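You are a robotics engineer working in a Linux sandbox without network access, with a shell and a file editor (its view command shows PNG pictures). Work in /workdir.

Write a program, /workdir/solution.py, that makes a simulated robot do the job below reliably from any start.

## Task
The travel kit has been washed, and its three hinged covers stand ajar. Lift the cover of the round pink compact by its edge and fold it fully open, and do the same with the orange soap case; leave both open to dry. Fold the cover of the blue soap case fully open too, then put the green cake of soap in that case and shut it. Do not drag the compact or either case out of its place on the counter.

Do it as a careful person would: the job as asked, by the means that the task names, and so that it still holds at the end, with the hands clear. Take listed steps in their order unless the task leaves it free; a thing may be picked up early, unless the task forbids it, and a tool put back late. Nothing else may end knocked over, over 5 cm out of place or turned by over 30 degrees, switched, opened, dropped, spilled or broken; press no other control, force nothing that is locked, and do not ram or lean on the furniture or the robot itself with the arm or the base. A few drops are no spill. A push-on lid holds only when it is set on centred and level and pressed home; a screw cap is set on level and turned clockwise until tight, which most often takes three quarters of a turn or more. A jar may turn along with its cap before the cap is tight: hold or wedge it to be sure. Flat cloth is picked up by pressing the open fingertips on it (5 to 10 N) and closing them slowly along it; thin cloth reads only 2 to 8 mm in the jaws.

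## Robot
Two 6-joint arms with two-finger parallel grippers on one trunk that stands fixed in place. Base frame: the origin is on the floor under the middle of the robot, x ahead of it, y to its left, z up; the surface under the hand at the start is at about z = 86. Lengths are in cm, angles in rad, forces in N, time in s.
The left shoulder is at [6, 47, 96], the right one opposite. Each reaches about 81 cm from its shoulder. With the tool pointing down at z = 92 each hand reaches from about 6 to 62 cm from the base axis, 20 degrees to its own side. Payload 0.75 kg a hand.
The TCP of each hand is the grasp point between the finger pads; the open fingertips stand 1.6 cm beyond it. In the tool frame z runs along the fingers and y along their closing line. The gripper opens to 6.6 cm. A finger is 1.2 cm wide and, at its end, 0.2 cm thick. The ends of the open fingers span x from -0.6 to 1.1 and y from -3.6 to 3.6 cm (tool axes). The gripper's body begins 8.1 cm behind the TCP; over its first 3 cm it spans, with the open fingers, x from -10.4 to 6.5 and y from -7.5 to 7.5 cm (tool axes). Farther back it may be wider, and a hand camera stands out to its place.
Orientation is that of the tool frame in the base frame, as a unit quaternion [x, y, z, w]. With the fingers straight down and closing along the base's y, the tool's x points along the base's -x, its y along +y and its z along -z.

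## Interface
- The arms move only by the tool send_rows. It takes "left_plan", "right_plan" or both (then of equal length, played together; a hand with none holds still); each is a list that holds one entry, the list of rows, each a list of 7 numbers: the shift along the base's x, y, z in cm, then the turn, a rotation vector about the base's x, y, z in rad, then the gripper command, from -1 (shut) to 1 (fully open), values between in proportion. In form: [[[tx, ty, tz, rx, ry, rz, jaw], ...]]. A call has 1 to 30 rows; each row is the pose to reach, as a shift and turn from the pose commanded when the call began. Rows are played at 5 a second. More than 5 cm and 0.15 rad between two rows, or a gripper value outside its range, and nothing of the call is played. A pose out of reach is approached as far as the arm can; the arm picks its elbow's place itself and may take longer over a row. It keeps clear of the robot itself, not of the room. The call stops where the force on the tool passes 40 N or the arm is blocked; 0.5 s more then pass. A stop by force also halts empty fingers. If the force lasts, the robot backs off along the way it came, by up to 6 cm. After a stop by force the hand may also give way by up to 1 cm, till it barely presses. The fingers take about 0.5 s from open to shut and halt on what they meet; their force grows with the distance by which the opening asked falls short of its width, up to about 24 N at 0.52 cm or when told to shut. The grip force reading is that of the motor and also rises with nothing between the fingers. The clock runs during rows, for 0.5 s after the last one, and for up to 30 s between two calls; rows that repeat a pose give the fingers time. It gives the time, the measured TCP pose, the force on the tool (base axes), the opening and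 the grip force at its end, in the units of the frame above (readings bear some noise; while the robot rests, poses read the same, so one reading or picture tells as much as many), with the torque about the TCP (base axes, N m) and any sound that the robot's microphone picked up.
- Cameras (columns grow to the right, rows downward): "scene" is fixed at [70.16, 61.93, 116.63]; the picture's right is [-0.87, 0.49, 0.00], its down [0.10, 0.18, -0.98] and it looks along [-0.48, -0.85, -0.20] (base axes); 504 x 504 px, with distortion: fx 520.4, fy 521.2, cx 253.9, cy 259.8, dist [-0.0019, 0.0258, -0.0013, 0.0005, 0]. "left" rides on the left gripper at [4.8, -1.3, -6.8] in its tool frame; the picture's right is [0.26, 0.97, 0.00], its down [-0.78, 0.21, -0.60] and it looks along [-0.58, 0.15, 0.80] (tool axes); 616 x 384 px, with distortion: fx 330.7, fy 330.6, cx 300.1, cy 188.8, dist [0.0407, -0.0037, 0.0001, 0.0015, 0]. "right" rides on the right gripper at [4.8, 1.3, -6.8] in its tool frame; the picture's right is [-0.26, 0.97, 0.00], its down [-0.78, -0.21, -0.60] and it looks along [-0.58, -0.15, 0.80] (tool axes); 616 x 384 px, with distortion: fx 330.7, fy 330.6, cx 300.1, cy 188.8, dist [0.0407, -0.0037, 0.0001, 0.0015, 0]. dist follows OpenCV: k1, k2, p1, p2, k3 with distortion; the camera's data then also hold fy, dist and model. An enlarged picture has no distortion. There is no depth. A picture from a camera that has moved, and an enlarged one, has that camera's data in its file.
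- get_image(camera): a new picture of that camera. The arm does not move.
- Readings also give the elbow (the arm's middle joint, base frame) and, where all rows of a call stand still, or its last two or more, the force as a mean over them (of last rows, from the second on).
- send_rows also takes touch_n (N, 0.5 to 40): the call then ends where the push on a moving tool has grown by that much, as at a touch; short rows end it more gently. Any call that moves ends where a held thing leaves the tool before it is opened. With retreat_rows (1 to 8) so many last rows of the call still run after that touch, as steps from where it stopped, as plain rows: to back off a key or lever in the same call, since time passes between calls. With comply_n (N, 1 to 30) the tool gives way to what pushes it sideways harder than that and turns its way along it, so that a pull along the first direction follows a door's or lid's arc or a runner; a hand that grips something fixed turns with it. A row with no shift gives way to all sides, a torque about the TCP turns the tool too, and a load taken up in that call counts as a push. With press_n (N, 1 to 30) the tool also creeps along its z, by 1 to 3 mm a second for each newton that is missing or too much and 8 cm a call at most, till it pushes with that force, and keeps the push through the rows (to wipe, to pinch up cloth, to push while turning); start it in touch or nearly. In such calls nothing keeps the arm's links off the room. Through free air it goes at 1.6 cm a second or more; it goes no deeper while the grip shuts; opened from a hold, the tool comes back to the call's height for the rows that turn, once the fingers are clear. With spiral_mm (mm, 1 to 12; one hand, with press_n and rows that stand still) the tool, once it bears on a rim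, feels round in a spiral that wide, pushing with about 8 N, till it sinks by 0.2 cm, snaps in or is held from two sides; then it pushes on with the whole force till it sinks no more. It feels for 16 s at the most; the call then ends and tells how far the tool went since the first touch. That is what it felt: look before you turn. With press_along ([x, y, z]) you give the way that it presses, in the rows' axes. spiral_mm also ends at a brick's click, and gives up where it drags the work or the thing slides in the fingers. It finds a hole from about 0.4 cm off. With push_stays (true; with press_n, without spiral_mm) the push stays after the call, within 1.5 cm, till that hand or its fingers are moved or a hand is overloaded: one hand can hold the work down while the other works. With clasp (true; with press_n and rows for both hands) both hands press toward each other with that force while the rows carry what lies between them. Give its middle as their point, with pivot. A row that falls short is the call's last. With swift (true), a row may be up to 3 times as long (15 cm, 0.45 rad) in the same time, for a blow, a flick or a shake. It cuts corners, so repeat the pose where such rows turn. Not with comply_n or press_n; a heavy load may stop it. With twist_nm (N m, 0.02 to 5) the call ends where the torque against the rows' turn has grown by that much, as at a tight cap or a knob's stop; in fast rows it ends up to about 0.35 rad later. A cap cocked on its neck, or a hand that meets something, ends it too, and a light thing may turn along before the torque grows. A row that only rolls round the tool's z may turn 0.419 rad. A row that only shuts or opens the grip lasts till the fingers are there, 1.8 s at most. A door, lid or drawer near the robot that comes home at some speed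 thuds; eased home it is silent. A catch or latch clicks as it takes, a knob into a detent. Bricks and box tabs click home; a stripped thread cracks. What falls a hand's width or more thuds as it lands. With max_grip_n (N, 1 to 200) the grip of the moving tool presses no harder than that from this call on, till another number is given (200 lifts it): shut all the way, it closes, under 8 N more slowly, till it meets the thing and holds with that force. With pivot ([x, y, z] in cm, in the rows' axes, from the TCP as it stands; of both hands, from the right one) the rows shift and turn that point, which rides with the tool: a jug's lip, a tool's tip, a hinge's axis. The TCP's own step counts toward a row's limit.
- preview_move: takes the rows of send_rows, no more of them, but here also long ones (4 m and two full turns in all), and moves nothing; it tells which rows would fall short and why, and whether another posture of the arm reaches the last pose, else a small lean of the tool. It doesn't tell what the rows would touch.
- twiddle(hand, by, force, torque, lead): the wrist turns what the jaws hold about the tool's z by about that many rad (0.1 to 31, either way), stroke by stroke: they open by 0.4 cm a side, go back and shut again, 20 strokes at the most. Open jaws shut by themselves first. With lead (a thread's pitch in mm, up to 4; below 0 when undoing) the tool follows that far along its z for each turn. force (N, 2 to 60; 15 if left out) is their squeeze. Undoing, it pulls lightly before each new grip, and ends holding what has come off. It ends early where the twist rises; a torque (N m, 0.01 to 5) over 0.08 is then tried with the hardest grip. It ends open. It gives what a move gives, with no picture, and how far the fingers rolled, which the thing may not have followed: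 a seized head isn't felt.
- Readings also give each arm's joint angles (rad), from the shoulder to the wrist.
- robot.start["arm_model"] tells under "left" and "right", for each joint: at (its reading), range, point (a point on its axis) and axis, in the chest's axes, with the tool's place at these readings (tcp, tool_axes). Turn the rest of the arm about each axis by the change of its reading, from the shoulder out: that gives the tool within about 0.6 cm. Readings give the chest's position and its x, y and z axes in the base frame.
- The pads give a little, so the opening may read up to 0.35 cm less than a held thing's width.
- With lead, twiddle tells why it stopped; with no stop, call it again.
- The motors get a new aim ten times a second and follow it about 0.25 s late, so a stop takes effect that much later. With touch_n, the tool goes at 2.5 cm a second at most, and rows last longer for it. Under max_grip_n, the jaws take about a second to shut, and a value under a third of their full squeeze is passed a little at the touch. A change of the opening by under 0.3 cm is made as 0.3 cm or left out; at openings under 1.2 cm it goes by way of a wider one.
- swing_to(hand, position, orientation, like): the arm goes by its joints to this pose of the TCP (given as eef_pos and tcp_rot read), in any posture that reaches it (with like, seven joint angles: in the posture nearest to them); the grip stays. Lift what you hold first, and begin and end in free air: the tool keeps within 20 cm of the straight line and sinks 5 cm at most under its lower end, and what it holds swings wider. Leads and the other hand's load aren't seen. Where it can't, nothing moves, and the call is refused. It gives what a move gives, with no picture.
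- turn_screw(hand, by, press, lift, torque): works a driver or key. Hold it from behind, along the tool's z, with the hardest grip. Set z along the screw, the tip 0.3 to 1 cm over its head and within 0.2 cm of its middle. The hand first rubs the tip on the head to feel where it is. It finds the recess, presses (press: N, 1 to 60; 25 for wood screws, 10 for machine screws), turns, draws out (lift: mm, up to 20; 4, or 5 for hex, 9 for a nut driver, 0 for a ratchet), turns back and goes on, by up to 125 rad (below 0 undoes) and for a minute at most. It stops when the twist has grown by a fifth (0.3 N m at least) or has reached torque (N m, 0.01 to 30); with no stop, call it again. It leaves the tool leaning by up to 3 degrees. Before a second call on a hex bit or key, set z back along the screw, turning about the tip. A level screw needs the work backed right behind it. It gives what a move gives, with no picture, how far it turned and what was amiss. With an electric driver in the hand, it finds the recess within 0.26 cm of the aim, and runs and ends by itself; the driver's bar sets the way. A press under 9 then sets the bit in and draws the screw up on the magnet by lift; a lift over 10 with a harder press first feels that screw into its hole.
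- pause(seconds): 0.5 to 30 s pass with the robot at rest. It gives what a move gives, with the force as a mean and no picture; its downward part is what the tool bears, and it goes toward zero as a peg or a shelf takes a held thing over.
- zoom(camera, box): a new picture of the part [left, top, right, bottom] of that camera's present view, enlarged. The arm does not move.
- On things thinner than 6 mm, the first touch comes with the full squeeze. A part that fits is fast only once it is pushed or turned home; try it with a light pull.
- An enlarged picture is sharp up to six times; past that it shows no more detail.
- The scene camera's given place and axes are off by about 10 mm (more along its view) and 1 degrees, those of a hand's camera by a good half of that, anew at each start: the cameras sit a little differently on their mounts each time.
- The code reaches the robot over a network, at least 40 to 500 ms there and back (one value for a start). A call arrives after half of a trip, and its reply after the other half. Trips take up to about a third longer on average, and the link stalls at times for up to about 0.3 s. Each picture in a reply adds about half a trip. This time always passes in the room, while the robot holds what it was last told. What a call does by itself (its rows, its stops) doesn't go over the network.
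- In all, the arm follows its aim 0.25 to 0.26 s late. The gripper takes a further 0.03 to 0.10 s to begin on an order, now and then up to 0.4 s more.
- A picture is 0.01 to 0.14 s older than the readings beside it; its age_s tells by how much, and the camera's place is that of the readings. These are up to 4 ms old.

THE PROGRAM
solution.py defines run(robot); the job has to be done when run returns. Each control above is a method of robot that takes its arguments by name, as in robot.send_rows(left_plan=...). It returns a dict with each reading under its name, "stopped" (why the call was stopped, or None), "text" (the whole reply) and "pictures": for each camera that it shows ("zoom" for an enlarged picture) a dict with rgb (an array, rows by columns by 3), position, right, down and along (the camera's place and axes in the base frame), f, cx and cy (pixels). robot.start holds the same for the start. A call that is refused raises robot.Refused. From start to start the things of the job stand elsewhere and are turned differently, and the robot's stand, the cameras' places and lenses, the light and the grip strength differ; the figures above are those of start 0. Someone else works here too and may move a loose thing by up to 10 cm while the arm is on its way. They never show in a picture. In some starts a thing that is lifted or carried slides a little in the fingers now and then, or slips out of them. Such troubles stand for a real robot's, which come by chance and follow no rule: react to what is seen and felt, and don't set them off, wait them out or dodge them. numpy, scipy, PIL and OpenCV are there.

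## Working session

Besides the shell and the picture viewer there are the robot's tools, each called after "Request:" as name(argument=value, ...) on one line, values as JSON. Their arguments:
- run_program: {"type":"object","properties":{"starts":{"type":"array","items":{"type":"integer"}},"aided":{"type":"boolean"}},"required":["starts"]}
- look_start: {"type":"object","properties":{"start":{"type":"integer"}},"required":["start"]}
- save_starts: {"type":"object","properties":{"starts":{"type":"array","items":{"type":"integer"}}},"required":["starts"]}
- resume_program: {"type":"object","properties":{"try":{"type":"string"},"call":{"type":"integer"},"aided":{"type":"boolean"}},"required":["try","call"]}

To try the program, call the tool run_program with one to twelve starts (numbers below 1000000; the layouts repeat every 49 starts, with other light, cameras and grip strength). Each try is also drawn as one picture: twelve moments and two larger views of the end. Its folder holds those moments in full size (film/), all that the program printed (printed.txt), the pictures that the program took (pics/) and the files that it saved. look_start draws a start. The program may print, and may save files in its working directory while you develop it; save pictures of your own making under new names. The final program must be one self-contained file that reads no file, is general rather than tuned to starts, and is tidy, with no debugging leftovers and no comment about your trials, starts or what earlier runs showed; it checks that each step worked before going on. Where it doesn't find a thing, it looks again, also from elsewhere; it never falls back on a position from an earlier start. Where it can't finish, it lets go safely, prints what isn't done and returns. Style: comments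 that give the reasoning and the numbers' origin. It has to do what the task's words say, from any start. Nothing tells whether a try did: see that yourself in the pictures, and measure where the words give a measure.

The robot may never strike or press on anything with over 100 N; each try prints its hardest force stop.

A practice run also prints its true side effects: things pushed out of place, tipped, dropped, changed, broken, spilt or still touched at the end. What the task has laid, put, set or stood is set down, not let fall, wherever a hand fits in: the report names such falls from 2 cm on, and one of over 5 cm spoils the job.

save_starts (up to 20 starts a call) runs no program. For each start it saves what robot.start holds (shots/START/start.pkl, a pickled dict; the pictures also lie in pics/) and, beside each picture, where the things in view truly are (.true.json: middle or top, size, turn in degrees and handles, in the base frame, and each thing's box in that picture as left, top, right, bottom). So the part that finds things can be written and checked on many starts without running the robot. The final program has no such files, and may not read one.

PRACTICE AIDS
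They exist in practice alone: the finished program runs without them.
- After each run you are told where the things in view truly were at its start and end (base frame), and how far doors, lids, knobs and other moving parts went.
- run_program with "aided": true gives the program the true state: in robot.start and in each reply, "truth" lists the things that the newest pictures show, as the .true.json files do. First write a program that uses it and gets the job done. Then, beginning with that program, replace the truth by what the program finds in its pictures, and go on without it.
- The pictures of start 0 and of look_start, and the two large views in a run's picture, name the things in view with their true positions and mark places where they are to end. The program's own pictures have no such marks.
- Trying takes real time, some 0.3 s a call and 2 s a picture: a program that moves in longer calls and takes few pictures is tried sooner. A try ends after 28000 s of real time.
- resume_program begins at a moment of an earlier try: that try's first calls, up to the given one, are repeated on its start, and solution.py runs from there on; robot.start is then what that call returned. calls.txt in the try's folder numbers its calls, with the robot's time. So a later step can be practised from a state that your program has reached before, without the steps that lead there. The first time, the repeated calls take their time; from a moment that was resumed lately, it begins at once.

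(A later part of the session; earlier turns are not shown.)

Request:
run_program(starts=[181,182,183,184,186,188,191,192,193,167,180,187], aided=true)

```text
start 181: the program ran to its end; ended at 516 s after 200 calls; force stops 0; side effects: none; picture: runs/038_start181/film.png
truly, at the start (base frame, cm): compact lid middle [46.5, -4.9, 90.0], turned to 50.0 degrees (shut 0.0, open 125.0); soap case lid middle [54.7, 16.0, 91.5], turned to 29.8 degrees (shut 0.0, open 130.0); soap case lid middle [35.7, 28.1, 91.5], turned to 29.8 degrees (shut 0.0, open 130.0); cake of soap middle [33.9, 0.1, 87.3], turned -117.0 degrees; soap case middle [54.8, 15.3, 87.6], turned 5.0 degrees; soap case middle [35.0, 28.1, 87.6], turned -90.0 degrees; powder compact middle [45.0, -4.9, 86.5], turned -90.0 degrees; press stud middle [51.6, 26.5, 86.7], turned -96.0 degrees; press stud middle [51.5, 29.2, 86.7], turned -100.0 degrees; press stud middle [51.8, 31.8, 86.7], turned -88.0 degrees; press stud middle [54.1, 26.6, 86.7], turned -91.0 degrees; stud tray middle [53.9, 28.0, 86.7], turned -90.0 degrees; press stud middle [54.1, 29.4, 86.7], turned -100.0 degrees; press stud middle [54.2, 31.9, 86.7], turned -99.0 degrees; tailor chalk middle [49.9, 40.9, 86.3], turned 20.0 degrees; press lever middle [67.7, 19.0, 114.3], turned to -0.0 degrees (shut 0.0, open 38.0)
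truly, at the end (base frame, cm): compact lid middle [50.6, -4.5, 89.8], turned to 125.0 degrees (shut 0.0, open 125.0); soap case lid middle [54.6, 15.0, 89.8], turned to -0.0 degrees (shut 0.0, open 130.0); soap case lid middle [40.8, 28.3, 91.6], turned to 130.0 degrees (shut 0.0, open 130.0); cake of soap middle [54.6, 15.3, 87.7], turned 4.0 degrees; soap case middle [54.6, 15.0, 87.6], turned 3.0 degrees; soap case middle [34.8, 28.3, 87.6], turned -90.0 degrees; thread spool middle [50.9, 49.0, 88.6], turned 0.0 degrees; folded glasses middle [51.9, -51.9, 88.1], turned -85.0 degrees; tailor chalk middle [49.9, 40.9, 86.3], turned 20.0 degrees; measuring jug middle [54.9, -30.0, 93.2], turned -60.0 degrees; press stud middle [51.8, 31.8, 86.7], turned -88.0 degrees; thread spool middle [58.9, 50.0, 88.6], turned 0.0 degrees; press stud middle [51.5, 29.2, 86.7], turned -100.0 degrees; press stud middle [54.2, 31.9, 86.7], turned -99.0 degrees; bobbin middle [58.9, 43.0, 86.6], turned 0.0 degrees; press stud middle [51.6, 26.5, 86.7], turned -96.0 degrees
truly, parts that move: compact lid turns from 0 (shut) to 125 (open) degrees: 50 at the start, 49.9 to 125 on the way, 125 at the end; soap case lid turns from 0 (shut) to 130 (open) degrees: 29.8 at the start, 29.8 to 29.8 on the way, 29.8 at the end; soap case lid turns from 0 (shut) to 130 (open) degrees: 29.8 at the start, 29.8 to 29.8 on the way, 29.8 at the end; press lever turns from 0 (shut) to 38 (open) degrees: -0 at the start, -0 to -0 on the way, -0 at the end; platform top drawer slides from 0 (shut) to 346 (open) mm: 0 at the start, 0 to 0 on the way, 0 at the end; peg jaw turns from 0 (shut) to 22 (open) degrees: -0 at the start, -0 to -0 on the way, -0 at the end; peg jaw turns from 0 (shut) to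 22 (open) degrees: -0 at the start, -0 to -0 on the way, -0 at the end; peg jaw turns from 0 (shut) to 22 (open) degrees: -0 at the start, -0 to -0 on the way, -0 at the end

start 182: the program ran to its end; ended at 419 s after 194 calls; force stops 0; side effects: none; picture: runs/038_start182/film.png
truly, at the start (base frame, cm): compact lid middle [34.3, -25.0, 90.0], turned to 50.0 degrees (shut 0.0, open 125.0); soap case lid middle [41.3, -3.8, 91.5], turned to 29.8 degrees (shut 0.0, open 130.0); soap case lid middle [23.5, 8.0, 91.5], turned to 29.9 degrees (shut 0.0, open 130.0); cake of soap middle [31.3, -15.2, 87.3], turned -82.0 degrees; soap case middle [40.8, -3.3, 87.6], turned -136.0 degrees; powder compact middle [32.8, -25.0, 86.5], turned -90.0 degrees; soap case middle [22.8, 8.0, 87.6], turned -90.0 degrees; dosing cup middle [52.7, -34.0, 89.0], turned 0.0 degrees; measuring jug middle [42.7, -50.0, 93.2], turned -60.0 degrees; press stud middle [51.6, 16.5, 86.7], turned -96.0 degrees; press stud middle [51.5, 19.2, 86.7], turned -100.0 degrees; press stud middle [54.1, 16.6, 86.7], turned -91.0 degrees; press stud middle [51.8, 21.8, 86.7], turned -88.0 degrees; stud tray middle [53.9, 18.0, 86.7], turned -90.0 degrees; press stud middle [54.1, 19.4, 86.7], turned -100.0 degrees; press stud middle [54.2, 21.9, 86.7], turned -99.0 degrees
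truly, at the end (base frame, cm): compact lid middle [38.7, -25.1, 89.8], turned to 125.0 degrees (shut 0.0, open 125.0); soap case lid middle [41.0, -3.4, 89.8], turned to -0.0 degrees (shut 0.0, open 130.0); soap case lid middle [28.9, 7.6, 91.6], turned to 130.0 degrees (shut 0.0, open 130.0); cake of soap middle [40.8, -3.4, 87.7], turned -138.0 degrees; soap case middle [41.0, -3.4, 87.6], turned -137.0 degrees; measuring jug middle [42.7, -50.0, 93.2], turned -60.0 degrees; thread spool middle [50.9, 39.0, 88.6], turned 0.0 degrees; powder compact middle [33.0, -25.0, 86.5], turned -91.0 degrees; folded glasses middle [39.7, -72.0, 88.1], turned -85.0 degrees; dosing cup middle [52.7, -34.0, 89.0], turned 0.0 degrees; tailor chalk middle [49.9, 30.9, 86.3], turned 20.0 degrees; press stud middle [51.8, 21.8, 86.7], turned -88.0 degrees
truly, parts that move: compact lid turns from 0 (shut) to 125 (open) degrees: 50 at the start, 49.9 to 125 on the way, 125 at the end; soap case lid turns from 0 (shut) to 130 (open) degrees: 29.8 at the start, 29.8 to 29.8 on the way, 29.8 at the end; soap case lid turns from 0 (shut) to 130 (open) degrees: 29.9 at the start, 29.8 to 29.9 on the way, 29.8 at the end; platform top drawer slides from 0 (shut) to 346 (open) mm: 0 at the start, 0 to 0 on the way, 0 at the end; soap case lid turns from 0 (shut) to 130 (open) degrees: 51.1 at the start, 51.1 to 51.1 on the way, 51.1 at the end; soap case lid turns from 0 (shut) to 130 (open) degrees: 58.6 at the start, 58.6 to 58.6 on the way, 58.6 at the end; soap case lid turns from 0 (shut) to 130 (open) degrees: 62.8 at the start, 62.8 to 130 on the way, 130 at the end; soap case lid turns from 0 (shut) to 130 (open) degrees: 68.4 at the start, 68.4 to 130 on the way, 130 at the end

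start 183: the program ran to its end; ended at 436 s after 192 calls; force stops 0; side effects: none; picture: runs/038_start183/film.png
truly, at the start (base frame, cm): compact lid middle [46.5, -24.0, 90.0], turned to 50.0 degrees (shut 0.0, open 125.0); soap case lid middle [49.4, -4.1, 91.5], turned to 29.8 degrees (shut 0.0, open 130.0); soap case lid middle [35.7, 9.0, 91.5], turned to 29.8 degrees (shut 0.0, open 130.0); cake of soap middle [33.7, -11.6, 87.3], turned -162.0 degrees; soap case middle [49.2, -3.4, 87.6], turned -166.0 degrees; soap case middle [35.0, 9.0, 87.6], turned -90.0 degrees; powder compact middle [45.0, -24.0, 86.5], turned -90.0 degrees; press stud middle [51.6, 21.5, 86.7], turned -96.0 degrees; press stud middle [51.5, 24.2, 86.7], turned -100.0 degrees; press stud middle [54.1, 21.6, 86.7], turned -91.0 degrees; stud tray middle [53.9, 23.0, 86.7], turned -90.0 degrees; press stud middle [51.8, 26.8, 86.7], turned -88.0 degrees; press stud middle [54.1, 24.4, 86.7], turned -100.0 degrees; press stud middle [54.2, 26.9, 86.7], turned -99.0 degrees; dosing cup middle [64.9, -33.0, 89.0], turned 0.0 degrees; measuring jug middle [54.9, -49.0, 93.2], turned -60.0 degrees
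truly, at the end (base frame, cm): compact lid middle [50.5, -23.7, 89.8], turned to 125.0 degrees (shut 0.0, open 125.0); soap case lid middle [48.6, -3.2, 89.8], turned to -0.0 degrees (shut 0.0, open 130.0); soap case lid middle [41.0, 9.0, 91.6], turned to 130.0 degrees (shut 0.0, open 130.0); cake of soap middle [48.6, -3.3, 87.7], turned -166.0 degrees; soap case middle [48.6, -3.3, 87.6], turned -167.0 degrees; measuring jug middle [54.9, -49.0, 93.2], turned -60.0 degrees; tailor chalk middle [49.9, 35.9, 86.3], turned 20.0 degrees; powder compact middle [44.8, -24.0, 86.5], turned -87.0 degrees; press stud middle [51.8, 26.8, 86.7], turned -88.0 degrees; folded glasses middle [51.9, -71.0, 88.1], turned -85.0 degrees; press stud middle [51.5, 24.2, 86.7], turned -100.0 degrees; press stud middle [51.6, 21.5, 86.7], turned -96.0 degrees
truly, parts that move: compact lid turns from 0 (shut) to 125 (open) degrees: 50 at the start, 49.9 to 125 on the way, 125 at the end; soap case lid turns from 0 (shut) to 130 (open) degrees: 29.8 at the start, 29.8 to 29.8 on the way, 29.8 at the end; soap case lid turns from 0 (shut) to 130 (open) degrees: 29.8 at the start, 29.8 to 130 on the way, 130 at the end; platform top drawer slides from 0 (shut) to 346 (open) mm: 0 at the start, 0 to 0 on the way, 0 at the end; soap case lid turns from 0 (shut) to 130 (open) degrees: 51.1 at the start, 51.1 to 57.2 on the way, 57.2 at the end; press ram slides from 0 (shut) to 38 (open) mm: 0 at the start, 0 to 0 on the way, 0 at the end; soap case lid turns from 0 (shut) to 130 (open) degrees: 61.7 at the start, 61.6 to 70.8 on the way, 70.8 at the end; soap case lid turns from 0 (shut) to 130 (open) degrees: 61.6 at the start, 61.6 to 128 on the way, 128 at the end

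start 184: the program ran to its end; ended at 340 s after 153 calls; force stops 0; side effects: none; picture: runs/038_start184/film.png
truly, at the start (base frame, cm): compact lid middle [34.4, -20.0, 90.0], turned to 50.0 degrees (shut 0.0, open 125.0); soap case lid middle [36.6, 0.4, 91.5], turned to 29.8 degrees (shut 0.0, open 130.0); soap case lid middle [23.6, 13.0, 91.5], turned to 29.8 degrees (shut 0.0, open 130.0); cake of soap middle [24.2, -10.8, 87.3], turned -6.0 degrees; soap case middle [37.2, 0.1, 87.6], turned 62.0 degrees; powder compact middle [32.9, -20.0, 86.5], turned -90.0 degrees; soap case middle [22.9, 13.0, 87.6], turned -90.0 degrees; dosing cup middle [52.8, -29.0, 89.0], turned 0.0 degrees; measuring jug middle [42.7, -45.0, 93.2], turned -60.0 degrees; press stud middle [51.6, 21.5, 86.7], turned -96.0 degrees; press stud middle [51.5, 24.2, 86.7], turned -100.0 degrees; press stud middle [54.1, 21.6, 86.7], turned -91.0 degrees; press stud middle [51.8, 26.8, 86.7], turned -88.0 degrees; stud tray middle [53.9, 23.0, 86.7], turned -90.0 degrees; press stud middle [54.1, 24.4, 86.7], turned -100.0 degrees; press stud middle [54.2, 26.9, 86.7], turned -99.0 degrees
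truly, at the end (base frame, cm): compact lid middle [38.6, -19.9, 89.8], turned to 125.0 degrees (shut 0.0, open 125.0); soap case lid middle [30.8, 3.9, 91.6], turned to 129.2 degrees (shut 0.0, open 130.0); soap case lid middle [28.8, 13.5, 91.6], turned to 129.9 degrees (shut 0.0, open 130.0); cake of soap middle [40.8, -3.6, 87.3], turned -142.0 degrees; soap case middle [35.7, 0.5, 87.6], turned 56.0 degrees; measuring jug middle [42.7, -45.0, 93.2], turned -60.0 degrees; folded glasses middle [39.8, -67.0, 88.1], turned -85.0 degrees; powder compact middle [32.8, -20.0, 86.5], turned -90.0 degrees; dosing cup middle [52.8, -29.0, 89.0], turned 0.0 degrees; press stud middle [51.5, 24.2, 86.7], turned -100.0 degrees; soap case middle [22.8, 13.0, 87.6], turned -86.0 degrees
truly, parts that move: compact lid turns from 0 (shut) to 125 (open) degrees: 50 at the start, 49.9 to 125 on the way, 125 at the end; soap case lid turns from 0 (shut) to 130 (open) degrees: 29.8 at the start, 29.8 to 29.8 on the way, 29.8 at the end; soap case lid turns from 0 (shut) to 130 (open) degrees: 29.8 at the start, 29.8 to 29.8 on the way, 29.8 at the end; soap case lid turns from 0 (shut) to 130 (open) degrees: 29.8 at the start, 29.8 to 29.8 on the way, 29.8 at the end; soap case lid turns from 0 (shut) to 130 (open) degrees: 50 at the start, 50 to 66.1 on the way, 66.1 at the end; soap case lid turns from 0 (shut) to 130 (open) degrees: 61.9 at the start, 61.9 to 66.1 on the way, 66.1 at the end; soap case lid turns from 0 (shut) to 130 (open) degrees: 66.1 at the start, 66.1 to 66.1 on the way, 66.1 at the end; soap case lid turns from 0 (shut) to 130 (open) degrees: 130 at the start, 130 to 130 on the way, 130 at the end
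Stopped: no hand can take the soap to the blue case. Not done: putting the soap in, shutting the blue case, checking the open covers.

start 186: the program ran to its end; ended at 460 s after 215 calls; force stops 1, the hardest at 40 N; side effects: none; picture: runs/038_start186/film.png
truly, at the start (base frame, cm): compact lid middle [39.9, -20.0, 90.0], turned to 50.0 degrees (shut 0.0, open 125.0); soap case lid middle [41.9, -9.3, 91.5], turned to 29.8 degrees (shut 0.0, open 130.0); soap case lid middle [29.1, 13.0, 91.5], turned to 29.8 degrees (shut 0.0, open 130.0); cake of soap middle [22.9, -15.8, 87.3], turned 67.0 degrees; soap case middle [42.6, -9.3, 87.6], turned 94.0 degrees; soap case middle [28.4, 13.0, 87.6], turned -90.0 degrees; powder compact middle [38.4, -20.0, 86.5], turned -90.0 degrees; press stud middle [51.6, 21.5, 86.7], turned -96.0 degrees; measuring jug middle [48.2, -45.0, 93.2], turned -60.0 degrees; press stud middle [51.5, 24.2, 86.7], turned -100.0 degrees; dosing cup middle [58.3, -29.0, 89.0], turned 0.0 degrees; press stud middle [54.1, 21.6, 86.7], turned -91.0 degrees; stud tray middle [53.9, 23.0, 86.7], turned -90.0 degrees; press stud middle [51.8, 26.8, 86.7], turned -88.0 degrees; press stud middle [54.1, 24.4, 86.7], turned -100.0 degrees; press stud middle [54.2, 26.9, 86.7], turned -99.0 degrees
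truly, at the end (base frame, cm): compact lid middle [44.1, -19.7, 89.8], turned to 125.0 degrees (shut 0.0, open 125.0); soap case lid middle [42.4, -8.6, 89.8], turned to -0.0 degrees (shut 0.0, open 130.0); soap case lid middle [34.3, 13.1, 91.6], turned to 130.0 degrees (shut 0.0, open 130.0); cake of soap middle [42.3, -8.6, 87.7], turned -86.0 degrees; soap case middle [42.3, -8.6, 87.6], turned 94.0 degrees; measuring jug middle [48.2, -45.0, 93.2], turned -60.0 degrees; folded glasses middle [45.3, -67.0, 88.1], turned -85.0 degrees; powder compact middle [38.3, -20.0, 86.5], turned -87.0 degrees; press stud middle [51.5, 24.2, 86.7], turned -100.0 degrees; dosing cup middle [58.3, -29.0, 89.0], turned 0.0 degrees; soap case middle [28.3, 13.1, 87.6], turned -90.0 degrees; press stud middle [54.1, 24.4, 86.7], turned -100.0 degrees
truly, parts that move: compact lid turns from 0 (shut) to 125 (open) degrees: 50 at the start, 49.9 to 125 on the way, 125 at the end; soap case lid turns from 0 (shut) to 130 (open) degrees: 29.8 at the start, 29.8 to 29.8 on the way, 29.8 at the end; soap case lid turns from 0 (shut) to 130 (open) degrees: 29.8 at the start, 29.8 to 49.7 on the way, 49.7 at the end; soap case lid turns from 0 (shut) to 130 (open) degrees: 53.3 at the start, 53.3 to 60.5 on the way, 60.5 at the end; soap case lid turns from 0 (shut) to 130 (open) degrees: 60.5 at the start, 60.5 to 60.5 on the way, 60.5 at the end; soap case lid turns from 0 (shut) to 130 (open) degrees: 87.6 at the start, 87.6 to 87.6 on the way, 87.6 at the end; soap case lid turns from 0 (shut) to 130 (open) degrees: 120.8 at the start, 120.8 to 130 on the way, 130 at the end; soap case lid turns from 0 (shut) to 130 (open) degrees: 130 at the start, 130 to 130 on the way, 130 at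 the end

start 188: the program ran to its end; ended at 435 s after 202 calls; force stops 0; side effects: none; picture: runs/038_start188/film.png
truly, at the start (base frame, cm): compact lid middle [42.9, -20.0, 90.0], turned to 50.0 degrees (shut 0.0, open 125.0); soap case lid middle [46.2, -3.1, 91.5], turned to 29.8 degrees (shut 0.0, open 130.0); soap case lid middle [32.1, 13.0, 91.5], turned to 29.8 degrees (shut 0.0, open 130.0); cake of soap middle [28.7, -12.2, 87.3], turned -55.0 degrees; soap case middle [46.6, -3.7, 87.6], turned 33.0 degrees; soap case middle [31.4, 13.0, 87.6], turned -90.0 degrees; powder compact middle [41.4, -20.0, 86.5], turned -90.0 degrees; measuring jug middle [51.3, -45.0, 93.2], turned -60.0 degrees; dosing cup middle [61.3, -29.0, 89.0], turned 0.0 degrees; press stud middle [56.6, 21.5, 86.7], turned -96.0 degrees; press stud middle [56.5, 24.2, 86.7], turned -100.0 degrees; press stud middle [56.8, 26.8, 86.7], turned -88.0 degrees; press stud middle [59.1, 21.6, 86.7], turned -91.0 degrees; stud tray middle [58.9, 23.0, 86.7], turned -90.0 degrees; press stud middle [59.1, 24.4, 86.7], turned -100.0 degrees; press stud middle [59.2, 26.9, 86.7], turned -99.0 degrees
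truly, at the end (base frame, cm): compact lid middle [47.0, -19.6, 89.8], turned to 125.0 degrees (shut 0.0, open 125.0); soap case lid middle [46.4, -3.8, 89.8], turned to -0.0 degrees (shut 0.0, open 130.0); soap case lid middle [37.3, 12.9, 91.6], turned to 130.0 degrees (shut 0.0, open 130.0); cake of soap middle [46.3, -3.7, 87.7], turned -147.0 degrees; soap case middle [46.4, -3.8, 87.6], turned 32.0 degrees; measuring jug middle [51.3, -45.0, 93.2], turned -60.0 degrees; folded glasses middle [48.3, -67.0, 88.1], turned -85.0 degrees; powder compact middle [41.3, -20.0, 86.5], turned -86.0 degrees; soap case middle [31.3, 13.0, 87.6], turned -90.0 degrees
truly, parts that move: compact lid turns from 0 (shut) to 125 (open) degrees: 50 at the start, 49.9 to 125 on the way, 125 at the end; soap case lid turns from 0 (shut) to 130 (open) degrees: 29.8 at the start, 2 to 130 on the way, 2 at the end; soap case lid turns from 0 (shut) to 130 (open) degrees: 29.8 at the start, 29.8 to 29.8 on the way, 29.8 at the end; platform top drawer slides from 0 (shut) to 346 (open) mm: 0 at the start, 0 to 0 on the way, 0 at the end; platform third drawer slides from 0 (shut) to 346 (open) mm: 0 at the start, 0 to 0 on the way, 0 at the end; soap case lid turns from 0 (shut) to 130 (open) degrees: 51.1 at the start, 51.1 to 62.2 on the way, 62.2 at the end; soap case lid turns from 0 (shut) to 130 (open) degrees: 62.2 at the start, 62.2 to 62.2 on the way, 62.2 at the end; soap case lid turns from 0 (shut) to 130 (open) degrees: 94 at the start, 94 to 130 on the way, 130 at the end

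start 191: the program ran to its end; ended at 413 s after 188 calls; force stops 0; side effects: none; picture: runs/038_start191/film.png
truly, at the start (base frame, cm): compact lid middle [37.3, -20.0, 90.0], turned to 50.0 degrees (shut 0.0, open 125.0); soap case lid middle [46.9, 0.3, 91.5], turned to 29.8 degrees (shut 0.0, open 130.0); soap case lid middle [26.5, 13.0, 91.5], turned to 29.8 degrees (shut 0.0, open 130.0); cake of soap middle [26.8, -5.3, 87.3], turned -16.0 degrees; soap case middle [46.4, 0.8, 87.6], turned -138.0 degrees; soap case middle [25.8, 13.0, 87.6], turned -90.0 degrees; powder compact middle [35.8, -20.0, 86.5], turned -90.0 degrees; measuring jug middle [45.7, -45.0, 93.2], turned -60.0 degrees; dosing cup middle [55.7, -29.0, 89.0], turned 0.0 degrees; press stud middle [51.6, 21.5, 86.7], turned -96.0 degrees; press stud middle [51.5, 24.2, 86.7], turned -100.0 degrees; press stud middle [54.1, 21.6, 86.7], turned -91.0 degrees; stud tray middle [53.9, 23.0, 86.7], turned -90.0 degrees; press stud middle [51.8, 26.8, 86.7], turned -88.0 degrees; press stud middle [54.1, 24.4, 86.7], turned -100.0 degrees; press stud middle [54.2, 26.9, 86.7], turned -99.0 degrees
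truly, at the end (base frame, cm): compact lid middle [41.6, -19.9, 89.8], turned to 125.0 degrees (shut 0.0, open 125.0); soap case lid middle [46.2, 0.7, 89.8], turned to -0.0 degrees (shut 0.0, open 130.0); soap case lid middle [31.9, 13.0, 91.6], turned to 130.0 degrees (shut 0.0, open 130.0); cake of soap middle [46.3, 0.6, 87.7], turned 41.0 degrees; soap case middle [46.3, 0.7, 87.6], turned -139.0 degrees; measuring jug middle [45.7, -45.0, 93.2], turned -60.0 degrees; folded glasses middle [42.7, -67.0, 88.1], turned -85.0 degrees; powder compact middle [35.8, -19.9, 86.5], turned -90.0 degrees; dosing cup middle [55.7, -29.0, 89.0], turned 0.0 degrees; press stud middle [51.5, 24.2, 86.7], turned -100.0 degrees; soap case middle [25.9, 13.0, 87.6], turned -90.0 degrees
truly, parts that move: compact lid turns from 0 (shut) to 125 (open) degrees: 50 at the start, 49.9 to 125 on the way, 125 at the end; soap case lid turns from 0 (shut) to 130 (open) degrees: 29.8 at the start, 29.8 to 29.8 on the way, 29.8 at the end; soap case lid turns from 0 (shut) to 130 (open) degrees: 29.8 at the start, 29.8 to 29.8 on the way, 29.8 at the end; platform top drawer slides from 0 (shut) to 346 (open) mm: 0 at the start, 0 to 0 on the way, 0 at the end; soap case lid turns from 0 (shut) to 130 (open) degrees: 29.8 at the start, 29.8 to 29.8 on the way, 29.8 at the end; soap case lid turns from 0 (shut) to 130 (open) degrees: 29.8 at the start, 29.8 to 29.8 on the way, 29.8 at the end; soap case lid turns from 0 (shut) to 130 (open) degrees: 47.2 at the start, 47.2 to 130 on the way, 130 at the end; soap case lid turns from 0 (shut) to 130 (open) degrees: 58.2 at the start, 58.2 to 58.2 on the way, 58.2 at the end

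start 192: the program ran to its end; ended at 446 s after 211 calls; force stops 0; side effects: none; picture: runs/038_start192/film.png
truly, at the start (base frame, cm): compact lid middle [52.1, -25.0, 90.0], turned to 50.0 degrees (shut 0.0, open 125.0); soap case lid middle [61.2, -10.5, 91.5], turned to 29.8 degrees (shut 0.0, open 130.0); soap case lid middle [41.3, 8.0, 91.5], turned to 29.8 degrees (shut 0.0, open 130.0); cake of soap middle [37.3, -22.3, 87.3], turned -161.0 degrees; soap case middle [60.5, -10.5, 87.6], turned -88.0 degrees; soap case middle [40.6, 8.0, 87.6], turned -90.0 degrees; press stud middle [51.6, 16.5, 86.7], turned -96.0 degrees; press stud middle [51.5, 19.2, 86.7], turned -100.0 degrees; press stud middle [54.1, 16.6, 86.7], turned -91.0 degrees; press stud middle [51.8, 21.8, 86.7], turned -88.0 degrees; stud tray middle [53.9, 18.0, 86.7], turned -90.0 degrees; press stud middle [54.1, 19.4, 86.7], turned -100.0 degrees; press stud middle [54.2, 21.9, 86.7], turned -99.0 degrees; folded glasses middle [57.5, -72.0, 88.1], turned -85.0 degrees; tailor chalk middle [49.9, 30.9, 86.3], turned 20.0 degrees; press lever middle [67.7, 9.0, 114.3], turned to -0.0 degrees (shut 0.0, open 38.0)
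truly, at the end (base frame, cm): compact lid middle [56.2, -24.8, 89.8], turned to 125.0 degrees (shut 0.0, open 125.0); soap case lid middle [60.3, -10.5, 89.8], turned to -0.0 degrees (shut 0.0, open 130.0); soap case lid middle [46.5, 8.2, 91.6], turned to 130.0 degrees (shut 0.0, open 130.0); cake of soap middle [60.7, -10.1, 87.7], turned -88.0 degrees; soap case middle [60.3, -10.5, 87.6], turned -88.0 degrees; measuring jug middle [60.5, -50.0, 93.2], turned -60.0 degrees; tailor chalk middle [49.9, 30.9, 86.3], turned 20.0 degrees; powder compact middle [50.5, -25.2, 86.5], turned -86.0 degrees
truly, parts that move: compact lid turns from 0 (shut) to 125 (open) degrees: 50 at the start, 49.9 to 125 on the way, 125 at the end; soap case lid turns from 0 (shut) to 130 (open) degrees: 29.8 at the start, 29.8 to 130 on the way, 130 at the end; soap case lid turns from 0 (shut) to 130 (open) degrees: 29.8 at the start, 29.8 to 61.8 on the way, 61.8 at the end; press lever turns from 0 (shut) to 38 (open) degrees: -0 at the start, -0 to -0 on the way, -0 at the end; peg jaw turns from 0 (shut) to 22 (open) degrees: -0 at the start, -0 to -0 on the way, -0 at the end; soap case lid turns from 0 (shut) to 130 (open) degrees: 51.2 at the start, 51.2 to 61.7 on the way, 61.6 at the end; soap case lid turns from 0 (shut) to 130 (open) degrees: 61.6 at the start, 61.6 to 61.6 on the way, 61.6 at the end; soap case lid turns from 0 (shut) to 130 (open) degrees: 88.6 at the start, 88.6 to 130 on the way, 130 at the end

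start 193: the program ran to its end; ended at 443 s after 211 calls; force stops 0; side effects: none; picture: runs/038_start193/film.png
truly, at the start (base frame, cm): compact lid middle [46.5, -9.6, 90.0], turned to 50.0 degrees (shut 0.0, open 125.0); soap case lid middle [52.2, 11.4, 91.5], turned to 29.8 degrees (shut 0.0, open 130.0); soap case lid middle [35.7, 23.4, 91.5], turned to 29.8 degrees (shut 0.0, open 130.0); cake of soap middle [31.6, 7.7, 87.3], turned -180.0 degrees; soap case middle [52.2, 10.7, 87.6], turned 0.0 degrees; soap case middle [35.0, 23.4, 87.6], turned -90.0 degrees; powder compact middle [45.0, -9.6, 86.5], turned -90.0 degrees; press stud middle [51.6, 21.5, 86.7], turned -96.0 degrees; press stud middle [51.5, 24.2, 86.7], turned -100.0 degrees; press stud middle [51.8, 26.8, 86.7], turned -88.0 degrees; press stud middle [54.1, 21.6, 86.7], turned -91.0 degrees; stud tray middle [53.9, 23.0, 86.7], turned -90.0 degrees; press stud middle [54.1, 24.4, 86.7], turned -100.0 degrees; press stud middle [54.2, 26.9, 86.7], turned -99.0 degrees; tailor chalk middle [49.9, 35.9, 86.3], turned 20.0 degrees; press lever middle [67.7, 14.0, 114.3], turned to -0.0 degrees (shut 0.0, open 38.0)
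truly, at the end (base frame, cm): compact lid middle [50.7, -9.1, 89.8], turned to 125.0 degrees (shut 0.0, open 125.0); soap case lid middle [51.5, 11.8, 89.8], turned to -0.0 degrees (shut 0.0, open 130.0); soap case lid middle [41.2, 23.3, 91.6], turned to 130.0 degrees (shut 0.0, open 130.0); cake of soap middle [51.5, 12.0, 87.7], turned 174.0 degrees; soap case middle [51.5, 11.8, 87.6], turned -6.0 degrees; folded glasses middle [51.9, -56.6, 88.1], turned -85.0 degrees; measuring jug middle [54.9, -34.6, 93.2], turned -60.0 degrees; soap case middle [35.1, 23.3, 87.6], turned -90.0 degrees; press stud middle [51.8, 26.8, 86.7], turned -88.0 degrees; press stud middle [51.5, 24.2, 86.7], turned -100.0 degrees; press stud middle [54.2, 26.9, 86.7], turned -99.0 degrees; press stud middle [54.1, 24.4, 86.7], turned -100.0 degrees; press stud middle [51.6, 21.5, 86.7], turned -96.0 degrees
truly, parts that move: compact lid turns from 0 (shut) to 125 (open) degrees: 50 at the start, 49.9 to 125 on the way, 125 at the end; soap case lid turns from 0 (shut) to 130 (open) degrees: 29.8 at the start, 29.8 to 29.8 on the way, 29.8 at the end; soap case lid turns from 0 (shut) to 130 (open) degrees: 29.8 at the start, 29.8 to 29.8 on the way, 29.8 at the end; press lever turns from 0 (shut) to 38 (open) degrees: -0 at the start, -0 to -0 on the way, -0 at the end; platform top drawer slides from 0 (shut) to 346 (open) mm: 0 at the start, 0 to 0 on the way, 0 at the end; peg jaw turns from 0 (shut) to 22 (open) degrees: -0 at the start, -0 to -0 on the way, -0 at the end; peg jaw turns from 0 (shut) to 22 (open) degrees: -0 at the start, -0 to -0 on the way, -0 at the end; soap case lid turns from 0 (shut) to 130 (open) degrees: 29.8 at the start, 29.8 to 29.8 on the way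, 29.8 at the end

start 167: the program ran to its end; ended at 408 s after 187 calls; force stops 0; side effects: none; picture: runs/038_start167/film.png
truly, at the start (base frame, cm): compact lid middle [52.0, -20.0, 90.0], turned to 50.0 degrees (shut 0.0, open 125.0); soap case lid middle [52.1, -8.6, 91.5], turned to 29.8 degrees (shut 0.0, open 130.0); soap case lid middle [41.2, 13.0, 91.5], turned to 29.8 degrees (shut 0.0, open 130.0); cake of soap middle [39.4, -12.9, 87.3], turned -43.0 degrees; soap case middle [52.6, -8.1, 87.6], turned 131.0 degrees; soap case middle [40.5, 13.0, 87.6], turned -90.0 degrees; folded glasses middle [57.4, -67.0, 88.1], turned -85.0 degrees; press stud middle [51.6, 21.5, 86.7], turned -96.0 degrees; press stud middle [51.5, 24.2, 86.7], turned -100.0 degrees; silver bangle middle [58.4, -83.0, 86.6], turned 0.0 degrees; press stud middle [54.1, 21.6, 86.7], turned -91.0 degrees; press stud middle [51.8, 26.8, 86.7], turned -88.0 degrees; stud tray middle [53.9, 23.0, 86.7], turned -90.0 degrees; press stud middle [54.1, 24.4, 86.7], turned -100.0 degrees; press stud middle [54.2, 26.9, 86.7], turned -99.0 degrees; tailor chalk middle [49.9, 35.9, 86.3], turned 20.0 degrees
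truly, at the end (base frame, cm): compact lid middle [56.3, -19.6, 89.8], turned to 124.9 degrees (shut 0.0, open 125.0); soap case lid middle [51.6, -8.2, 89.8], turned to -0.0 degrees (shut 0.0, open 130.0); soap case lid middle [46.4, 13.1, 91.6], turned to 130.0 degrees (shut 0.0, open 130.0); cake of soap middle [51.5, -8.1, 87.7], turned -45.0 degrees; soap case middle [51.6, -8.2, 87.6], turned 135.0 degrees; thread spool middle [50.9, 44.0, 88.6], turned 0.0 degrees; thimble middle [48.9, 50.0, 87.1], turned 0.0 degrees; tailor chalk middle [49.9, 35.9, 86.3], turned 20.0 degrees; measuring jug middle [60.3, -45.0, 93.2], turned -60.0 degrees; leather tab middle [51.9, 60.0, 86.2], turned -86.0 degrees; thread spool middle [58.9, 45.0, 88.6], turned 0.0 degrees; press stud middle [51.8, 26.8, 86.7], turned -88.0 degrees; bobbin middle [58.9, 38.0, 86.6], turned 0.0 degrees; press stud middle [51.5, 24.2, 86.7], turned -100.0 degrees; press stud middle [54.2, 26.9, 86.7], turned -99.0 degrees; folded glasses middle [57.4, -67.0, 88.1], turned -85.0 degrees
truly, parts that move: compact lid turns from 0 (shut) to 125 (open) degrees: 50 at the start, 49.9 to 125 on the way, 124.9 at the end; soap case lid turns from 0 (shut) to 130 (open) degrees: 29.8 at the start, 29.8 to 29.8 on the way, 29.8 at the end; soap case lid turns from 0 (shut) to 130 (open) degrees: 29.8 at the start, 29.8 to 61.6 on the way, 61.6 at the end; press lever turns from 0 (shut) to 38 (open) degrees: -0 at the start, -0 to -0 on the way, -0 at the end; peg jaw turns from 0 (shut) to 22 (open) degrees: -0 at the start, -0 to -0 on the way, -0 at the end; soap case lid turns from 0 (shut) to 130 (open) degrees: 29.8 at the start, 29.8 to 130 on the way, 130 at the end; soap case lid turns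 from 0 (shut) to 130 (open) degrees: 50.3 at the start, 50.3 to 121.5 on the way, 121.5 at the end; soap case lid turns from 0 (shut) to 130 (open) degrees: 61.4 at the start, 61.4 to 61.4 on the way, 61.4 at the end

start 180: the program ran to its end; ended at 534 s after 204 calls; force stops 0; side effects: none; picture: runs/038_start180/film.png
truly, at the start (base frame, cm): compact lid middle [51.0, -20.0, 90.0], turned to 50.0 degrees (shut 0.0, open 125.0); soap case lid middle [56.3, -8.4, 91.5], turned to 29.8 degrees (shut 0.0, open 130.0); soap case lid middle [40.2, 13.0, 91.5], turned to 29.8 degrees (shut 0.0, open 130.0); cake of soap middle [31.5, -13.2, 87.3], turned -12.0 degrees; soap case middle [57.0, -8.6, 87.6], turned 72.0 degrees; soap case middle [39.5, 13.0, 87.6], turned -90.0 degrees; powder compact middle [49.5, -20.0, 86.5], turned -90.0 degrees; press stud middle [51.6, 21.5, 86.7], turned -96.0 degrees; press stud middle [51.5, 24.2, 86.7], turned -100.0 degrees; press stud middle [54.1, 21.6, 86.7], turned -91.0 degrees; stud tray middle [53.9, 23.0, 86.7], turned -90.0 degrees; press stud middle [51.8, 26.8, 86.7], turned -88.0 degrees; press stud middle [54.1, 24.4, 86.7], turned -100.0 degrees; press stud middle [54.2, 26.9, 86.7], turned -99.0 degrees; press lever middle [67.7, 14.0, 114.3], turned to -0.0 degrees (shut 0.0, open 38.0); tailor chalk middle [49.9, 35.9, 86.3], turned 20.0 degrees
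truly, at the end (base frame, cm): compact lid middle [54.2, -19.7, 89.8], turned to 125.0 degrees (shut 0.0, open 125.0); soap case lid middle [56.2, -9.2, 89.8], turned to -0.0 degrees (shut 0.0, open 130.0); soap case lid middle [45.1, 13.3, 91.6], turned to 130.0 degrees (shut 0.0, open 130.0); cake of soap middle [56.1, -9.1, 87.7], turned -112.0 degrees; soap case middle [56.2, -9.1, 87.6], turned 67.0 degrees; measuring jug middle [59.4, -45.0, 93.2], turned -60.0 degrees; press stud middle [51.8, 26.8, 86.7], turned -88.0 degrees; press stud middle [51.5, 24.2, 86.7], turned -100.0 degrees; folded glasses middle [56.4, -67.0, 88.1], turned -85.0 degrees; press stud middle [54.2, 26.9, 86.7], turned -99.0 degrees; powder compact middle [48.5, -20.2, 86.5], turned -86.0 degrees; press stud middle [54.1, 24.4, 86.7], turned -100.0 degrees; press stud middle [51.6, 21.5, 86.7], turned -96.0 degrees
truly, parts that move: compact lid turns from 0 (shut) to 125 (open) degrees: 50 at the start, 49.9 to 125 on the way, 125 at the end; soap case lid turns from 0 (shut) to 130 (open) degrees: 29.8 at the start, 29.8 to 29.8 on the way, 29.8 at the end; soap case lid turns from 0 (shut) to 130 (open) degrees: 29.8 at the start, 29.8 to 29.8 on the way, 29.8 at the end; press lever turns from 0 (shut) to 38 (open) degrees: -0 at the start, -0 to -0 on the way, -0 at the end; platform top drawer slides from 0 (shut) to 346 (open) mm: 0 at the start, 0 to 0 on the way, 0 at the end; peg jaw turns from 0 (shut) to 22 (open) degrees: -0 at the start, -0 to -0 on the way, -0 at the end; soap case lid turns from 0 (shut) to 130 (open) degrees: 29.8 at the start, 29.8 to 29.8 on the way, 29.8 at the end; soap case lid turns from 0 (shut) to 130 (open) degrees: 50.1 at the start,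 50.1 to 50.1 on the way, 50.1 at the end

start 187: the program ran to its end; ended at 459 s after 211 calls; force stops 0; side effects: none; picture: runs/038_start187/film.png
truly, at the start (base frame, cm): compact lid middle [50.1, -15.0, 90.0], turned to 50.0 degrees (shut 0.0, open 125.0); soap case lid middle [53.9, 3.6, 91.5], turned to 29.8 degrees (shut 0.0, open 130.0); soap case lid middle [39.3, 18.0, 91.5], turned to 29.8 degrees (shut 0.0, open 130.0); cake of soap middle [33.5, -11.1, 87.3], turned -152.0 degrees; soap case middle [54.4, 3.1, 87.6], turned 42.0 degrees; soap case middle [38.6, 18.0, 87.6], turned -90.0 degrees; press stud middle [51.6, 26.5, 86.7], turned -96.0 degrees; powder compact middle [48.6, -15.0, 86.5], turned -90.0 degrees; press stud middle [51.5, 29.2, 86.7], turned -100.0 degrees; press stud middle [54.1, 26.6, 86.7], turned -91.0 degrees; press stud middle [51.8, 31.8, 86.7], turned -88.0 degrees; stud tray middle [53.9, 28.0, 86.7], turned -90.0 degrees; press stud middle [54.1, 29.4, 86.7], turned -100.0 degrees; press stud middle [54.2, 31.9, 86.7], turned -99.0 degrees
truly, at the end (base frame, cm): compact lid middle [54.4, -14.9, 89.8], turned to 125.0 degrees (shut 0.0, open 125.0); soap case lid middle [53.4, 2.5, 89.8], turned to -0.0 degrees (shut 0.0, open 130.0); soap case lid middle [44.4, 17.9, 91.6], turned to 130.0 degrees (shut 0.0, open 130.0); cake of soap middle [53.4, 2.4, 87.7], turned -138.0 degrees; soap case middle [53.4, 2.6, 87.6], turned 43.0 degrees; measuring jug middle [58.5, -40.0, 93.2], turned -60.0 degrees; press stud middle [51.8, 31.8, 86.7], turned -88.0 degrees; press stud middle [51.5, 29.2, 86.7], turned -100.0 degrees; folded glasses middle [55.5, -62.0, 88.1], turned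 -85.0 degrees; soap case middle [38.3, 17.9, 87.6], turned -90.0 degrees; press stud middle [51.6, 26.5, 86.7], turned -96.0 degrees; press stud middle [54.1, 29.4, 86.7], turned -100.0 degrees; stud tray middle [53.9, 28.0, 86.7], turned -90.0 degrees; press stud middle [54.1, 26.6, 86.7], turned -91.0 degrees
truly, parts that move: compact lid turns from 0 (shut) to 125 (open) degrees: 50 at the start, 49.9 to 125 on the way, 125 at the end; soap case lid turns from 0 (shut) to 130 (open) degrees: 29.8 at the start, 29.8 to 29.8 on the way, 29.8 at the end; soap case lid turns from 0 (shut) to 130 (open) degrees: 29.8 at the start, 29.8 to 29.8 on the way, 29.8 at the end; peg jaw turns from 0 (shut) to 22 (open) degrees: -0 at the start, -0 to -0 on the way, -0 at the end; platform third drawer slides from 0 (shut) to 346 (open) mm: 0 at the start, 0 to 0 on the way, 0 at the end; press ram slides from 0 (shut) to 38 (open) mm: 0 at the start, 0 to 0 on the way, 0 at the end; soap case lid turns from 0 (shut) to 130 (open) degrees: 29.8 at the start, 29.8 to 29.8 on the way, 29.8 at the end; soap case lid turns from 0 (shut) to 130 (open) degrees: 51.3 at the start, 51.3 to 61.6 on the way, 61.6 at the end
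```

```bash
cd /workdir
python3 sm.py 038 -b; sed -n '/plan soap/,$p' runs/038_start184/dev.log | cut -c1-190 | head -50
```

```text
038_start167 8 plans
   #104 blue l 10 -1 -1 61 a68>130 d1.0 y3 ez17
038_start180 8 plans
   #65 oran l 4 1 1 0 a61>130 d0.2 y0 TILT4 ez9
038_start181 8 plans
038_start182 8 plans
   #44 oran l 1 1 -1 33 a30>68 d0.2 y-1 TILT4 ez6
   #68 oran l 5 1 1 14 a68>130 d0.3 y1 TILT6 ez7
038_start183 8 plans
   #125 soap r 0.31 direct a130>130 d0.1 y0 soap@[0.0, 0.0, 87.7, 1.0, 0.0] LOST1 <soap in case True>
038_start184 6 plans
   #67 oran l 5 1 1 14 a66>130 d0.5 y3 TILT6 ez7
   #129 soap r 0.10 direct a130>129 d1.5 y-4 soap@[5.1, -4.1, 87.3, -198.0, 0.0] STOP1 <blocked stopped in row 18 (right hand): the held thing left the tool; > <soap in case False> <Stopped: no hand can take the soap to the blue case. Not done: putting>
038_start186 9 plans
   #44 oran l 0 1 1 0 a30>36 d0.0 y0 ez6 STOP1 <blocked stopped in row 2 (left hand): the force on the tool passed its>
   #81 oran l 4 1 1 6 a60>130 d0.1 y0 TILT5 ez7
038_start187 8 plans
   #82 oran l 4 -1 1 6 a62>130 d0.1 y0 TILT4 ez8
   #127 blue r 7 1 1 68 a66>130 d0.8 y-3 TILT4 ez16
038_start188 8 plans
   #71 oran l 4 1 1 0 a62>130 d0.1 y0 TILT5 ez7
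038_start191 8 plans
038_start192 9 plans
   #127 soap r 2.10 direct a130>130 d0.0 y0 soap@[-21.1, -3.6, 87.3, -73.0, 0.0] LOST1 el1
038_start193 9 plans
   #65 oran l 4 -1 1 6 a62>130 d0.0 y0 TILT4 ez6
   #103 blue l 6 1 1 47 a70>130 d1.2 y-7 ez11
   #123 soap l 0.13 direct a130>130 d0.0 y0 soap@[-10.6, -2.5, 87.3, 165.0, 0.0] STOP1 <blocked stopped in row 14 (left hand): the held thing left the tool; t> <soap in case False>
plan soap right cost 0.10 direct
#129 e[1 1 2] gap 6.6/6.6 F[ 3  2 -6] g0 24.2 -10.8 87.3 -6 0 0 | 37.1 0.1 87.6 60 0 130 |
 #130 view 23 blue case q 0.72 seen 0.87 est [ 36.69  -0.16  60.   130.11] chg [-0.01 -0.03  0.04] true [37.1, 0.1, 87.6, 60.0, 0, 130.0]
#132 e[0 1 0] gap 6.6/6.6 F[-10 -10  -5] g0 24.2 -10.8 87.3 -6 0 0 | 37.1 0.1 87.6 60 0 130 |
 #133 view 24 soap q 0.90 seen 1.00 est [ 23.67 -10.91  -5.57   0.  ] chg [-0.01 -0.16 -0.1 ] true [24.2, -10.8, 87.3, -6.0, 0, 0]
#134 e[-1  0  0] gap 6.6/6.6 F[11 15  0] g0 24.2 -10.8 87.3 -6 0 0 | 37.1 0.1 87.6 60 0 130 |
 #135 entry 25 soap q 0.90 seen 0.75 est [ 23.76 -10.99  -5.08   0.  ] chg [ 0.12 -0.1  -0.07] true [24.2, -10.8, 87.3, -6.0, 0, 0]
#136 e[-2  1  1] gap 6.6/6.6 F[1 0 5] g0 24.2 -10.8 87.3 -6 0 0 | 37.1 0.1 87.6 60 0 130 |
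#137 e[0 0 1] gap 6.6/6.6 F[2 3 6] g0 24.2 -10.8 87.3 -6 0 0 | 37.1 0.1 87.6 60 0 130 |
#139 e[ 0  1 -1] gap 5.1/0.0 F[  0   1 -11] g13 24.3 -10.9 91.6 -5 1 0 | 37.1 0.1 87.6 60 0 130 |
  #140 STOP stopped in row 18 (right hand): the held thing left the tool; the commanded pose is now the measured one
blocked stopped in row 18 (right hand): the held thing left the tool; the commanded pose is now the measured one
#140 e[0 0 0] gap 2.9/0.0 F[3 4 2] g0 40.8 -3.6 87.3 -142 0 0 | 35.7 0.5 87.6 56 0 129.2 |
#142 e[-1 -1  4] gap 6.6/6.6 F[ 1  2 -9] g0 40.8 -3.6 87.3 -142 0 0 | 35.7 0.5 87.6 56 0 129.2 |
#144 e[ 0 -2  0] gap 6.6/6.6 F[10 16  3] g0 40.8 -3.6 87.3 -142 0 0 | 35.7 0.5 87.6 56 0 129.2 |
 #145 view 26 blue case q 0.74 seen 0.84 est [ 35.26   0.18  55.14 129.19] chg [-0.04  0.02  0.05] true [35.7, 0.5, 87.6, 56.0, 0, 129.2]
soap in case False
#146 e[1 1 0] gap 6.6/6.6 F[ 1  0 -8] g0 40.8 -3.6 87.3 -142 0 0 | 35.7 0.5 87.6 56 0 129.2 |
#148 e[-1  1  1] gap 6.6/6.6 F[ -9 -11  -7] g0 40.8 -3.6 87.3 -142 0 0 | 35.7 0.5 87.6 56 0 129.2 |
#150 e[-2  0  2] gap 6.6/6.6 F[ 9 20  9] g0 40.8 -3.6 87.3 -142 0 0 | 35.7 0.5 87.6 56 0 129.2 |
 #147 view 27 soap q 0.84 seen 1.00 est [  40.24   -3.95 -141.82    0.  ] chg [-0.04 -0.01 -0.01] true [40.8, -3.6, 87.3, -142.0, 0, 0]
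 #149 view 28 soap q 0.81 seen 1.00 est [  40.23   -3.96 -142.12    0.  ] chg [-0.01 -0.01  0.  ] true [40.8, -3.6, 87.3, -142.0, 0, 0]
 #151 view 29 soap q 0.67 seen 1.00 est [  40.23   -3.95 -141.98    0.  ] chg [-0.03  0.03 -0.03] true [40.8, -3.6, 87.3, -142.0, 0, 0]
Stopped: no hand can take the soap to the blue case. Not done: putting the soap in, shutting the blue case, checking the open covers.
#153 e[ 1  2 -1] gap 6.6/6.6 F[11  2  6] g0 40.8 -3.6 87.3 -142 0 0 | 35.7 0.5 87.6 56 0 129.2 |
```

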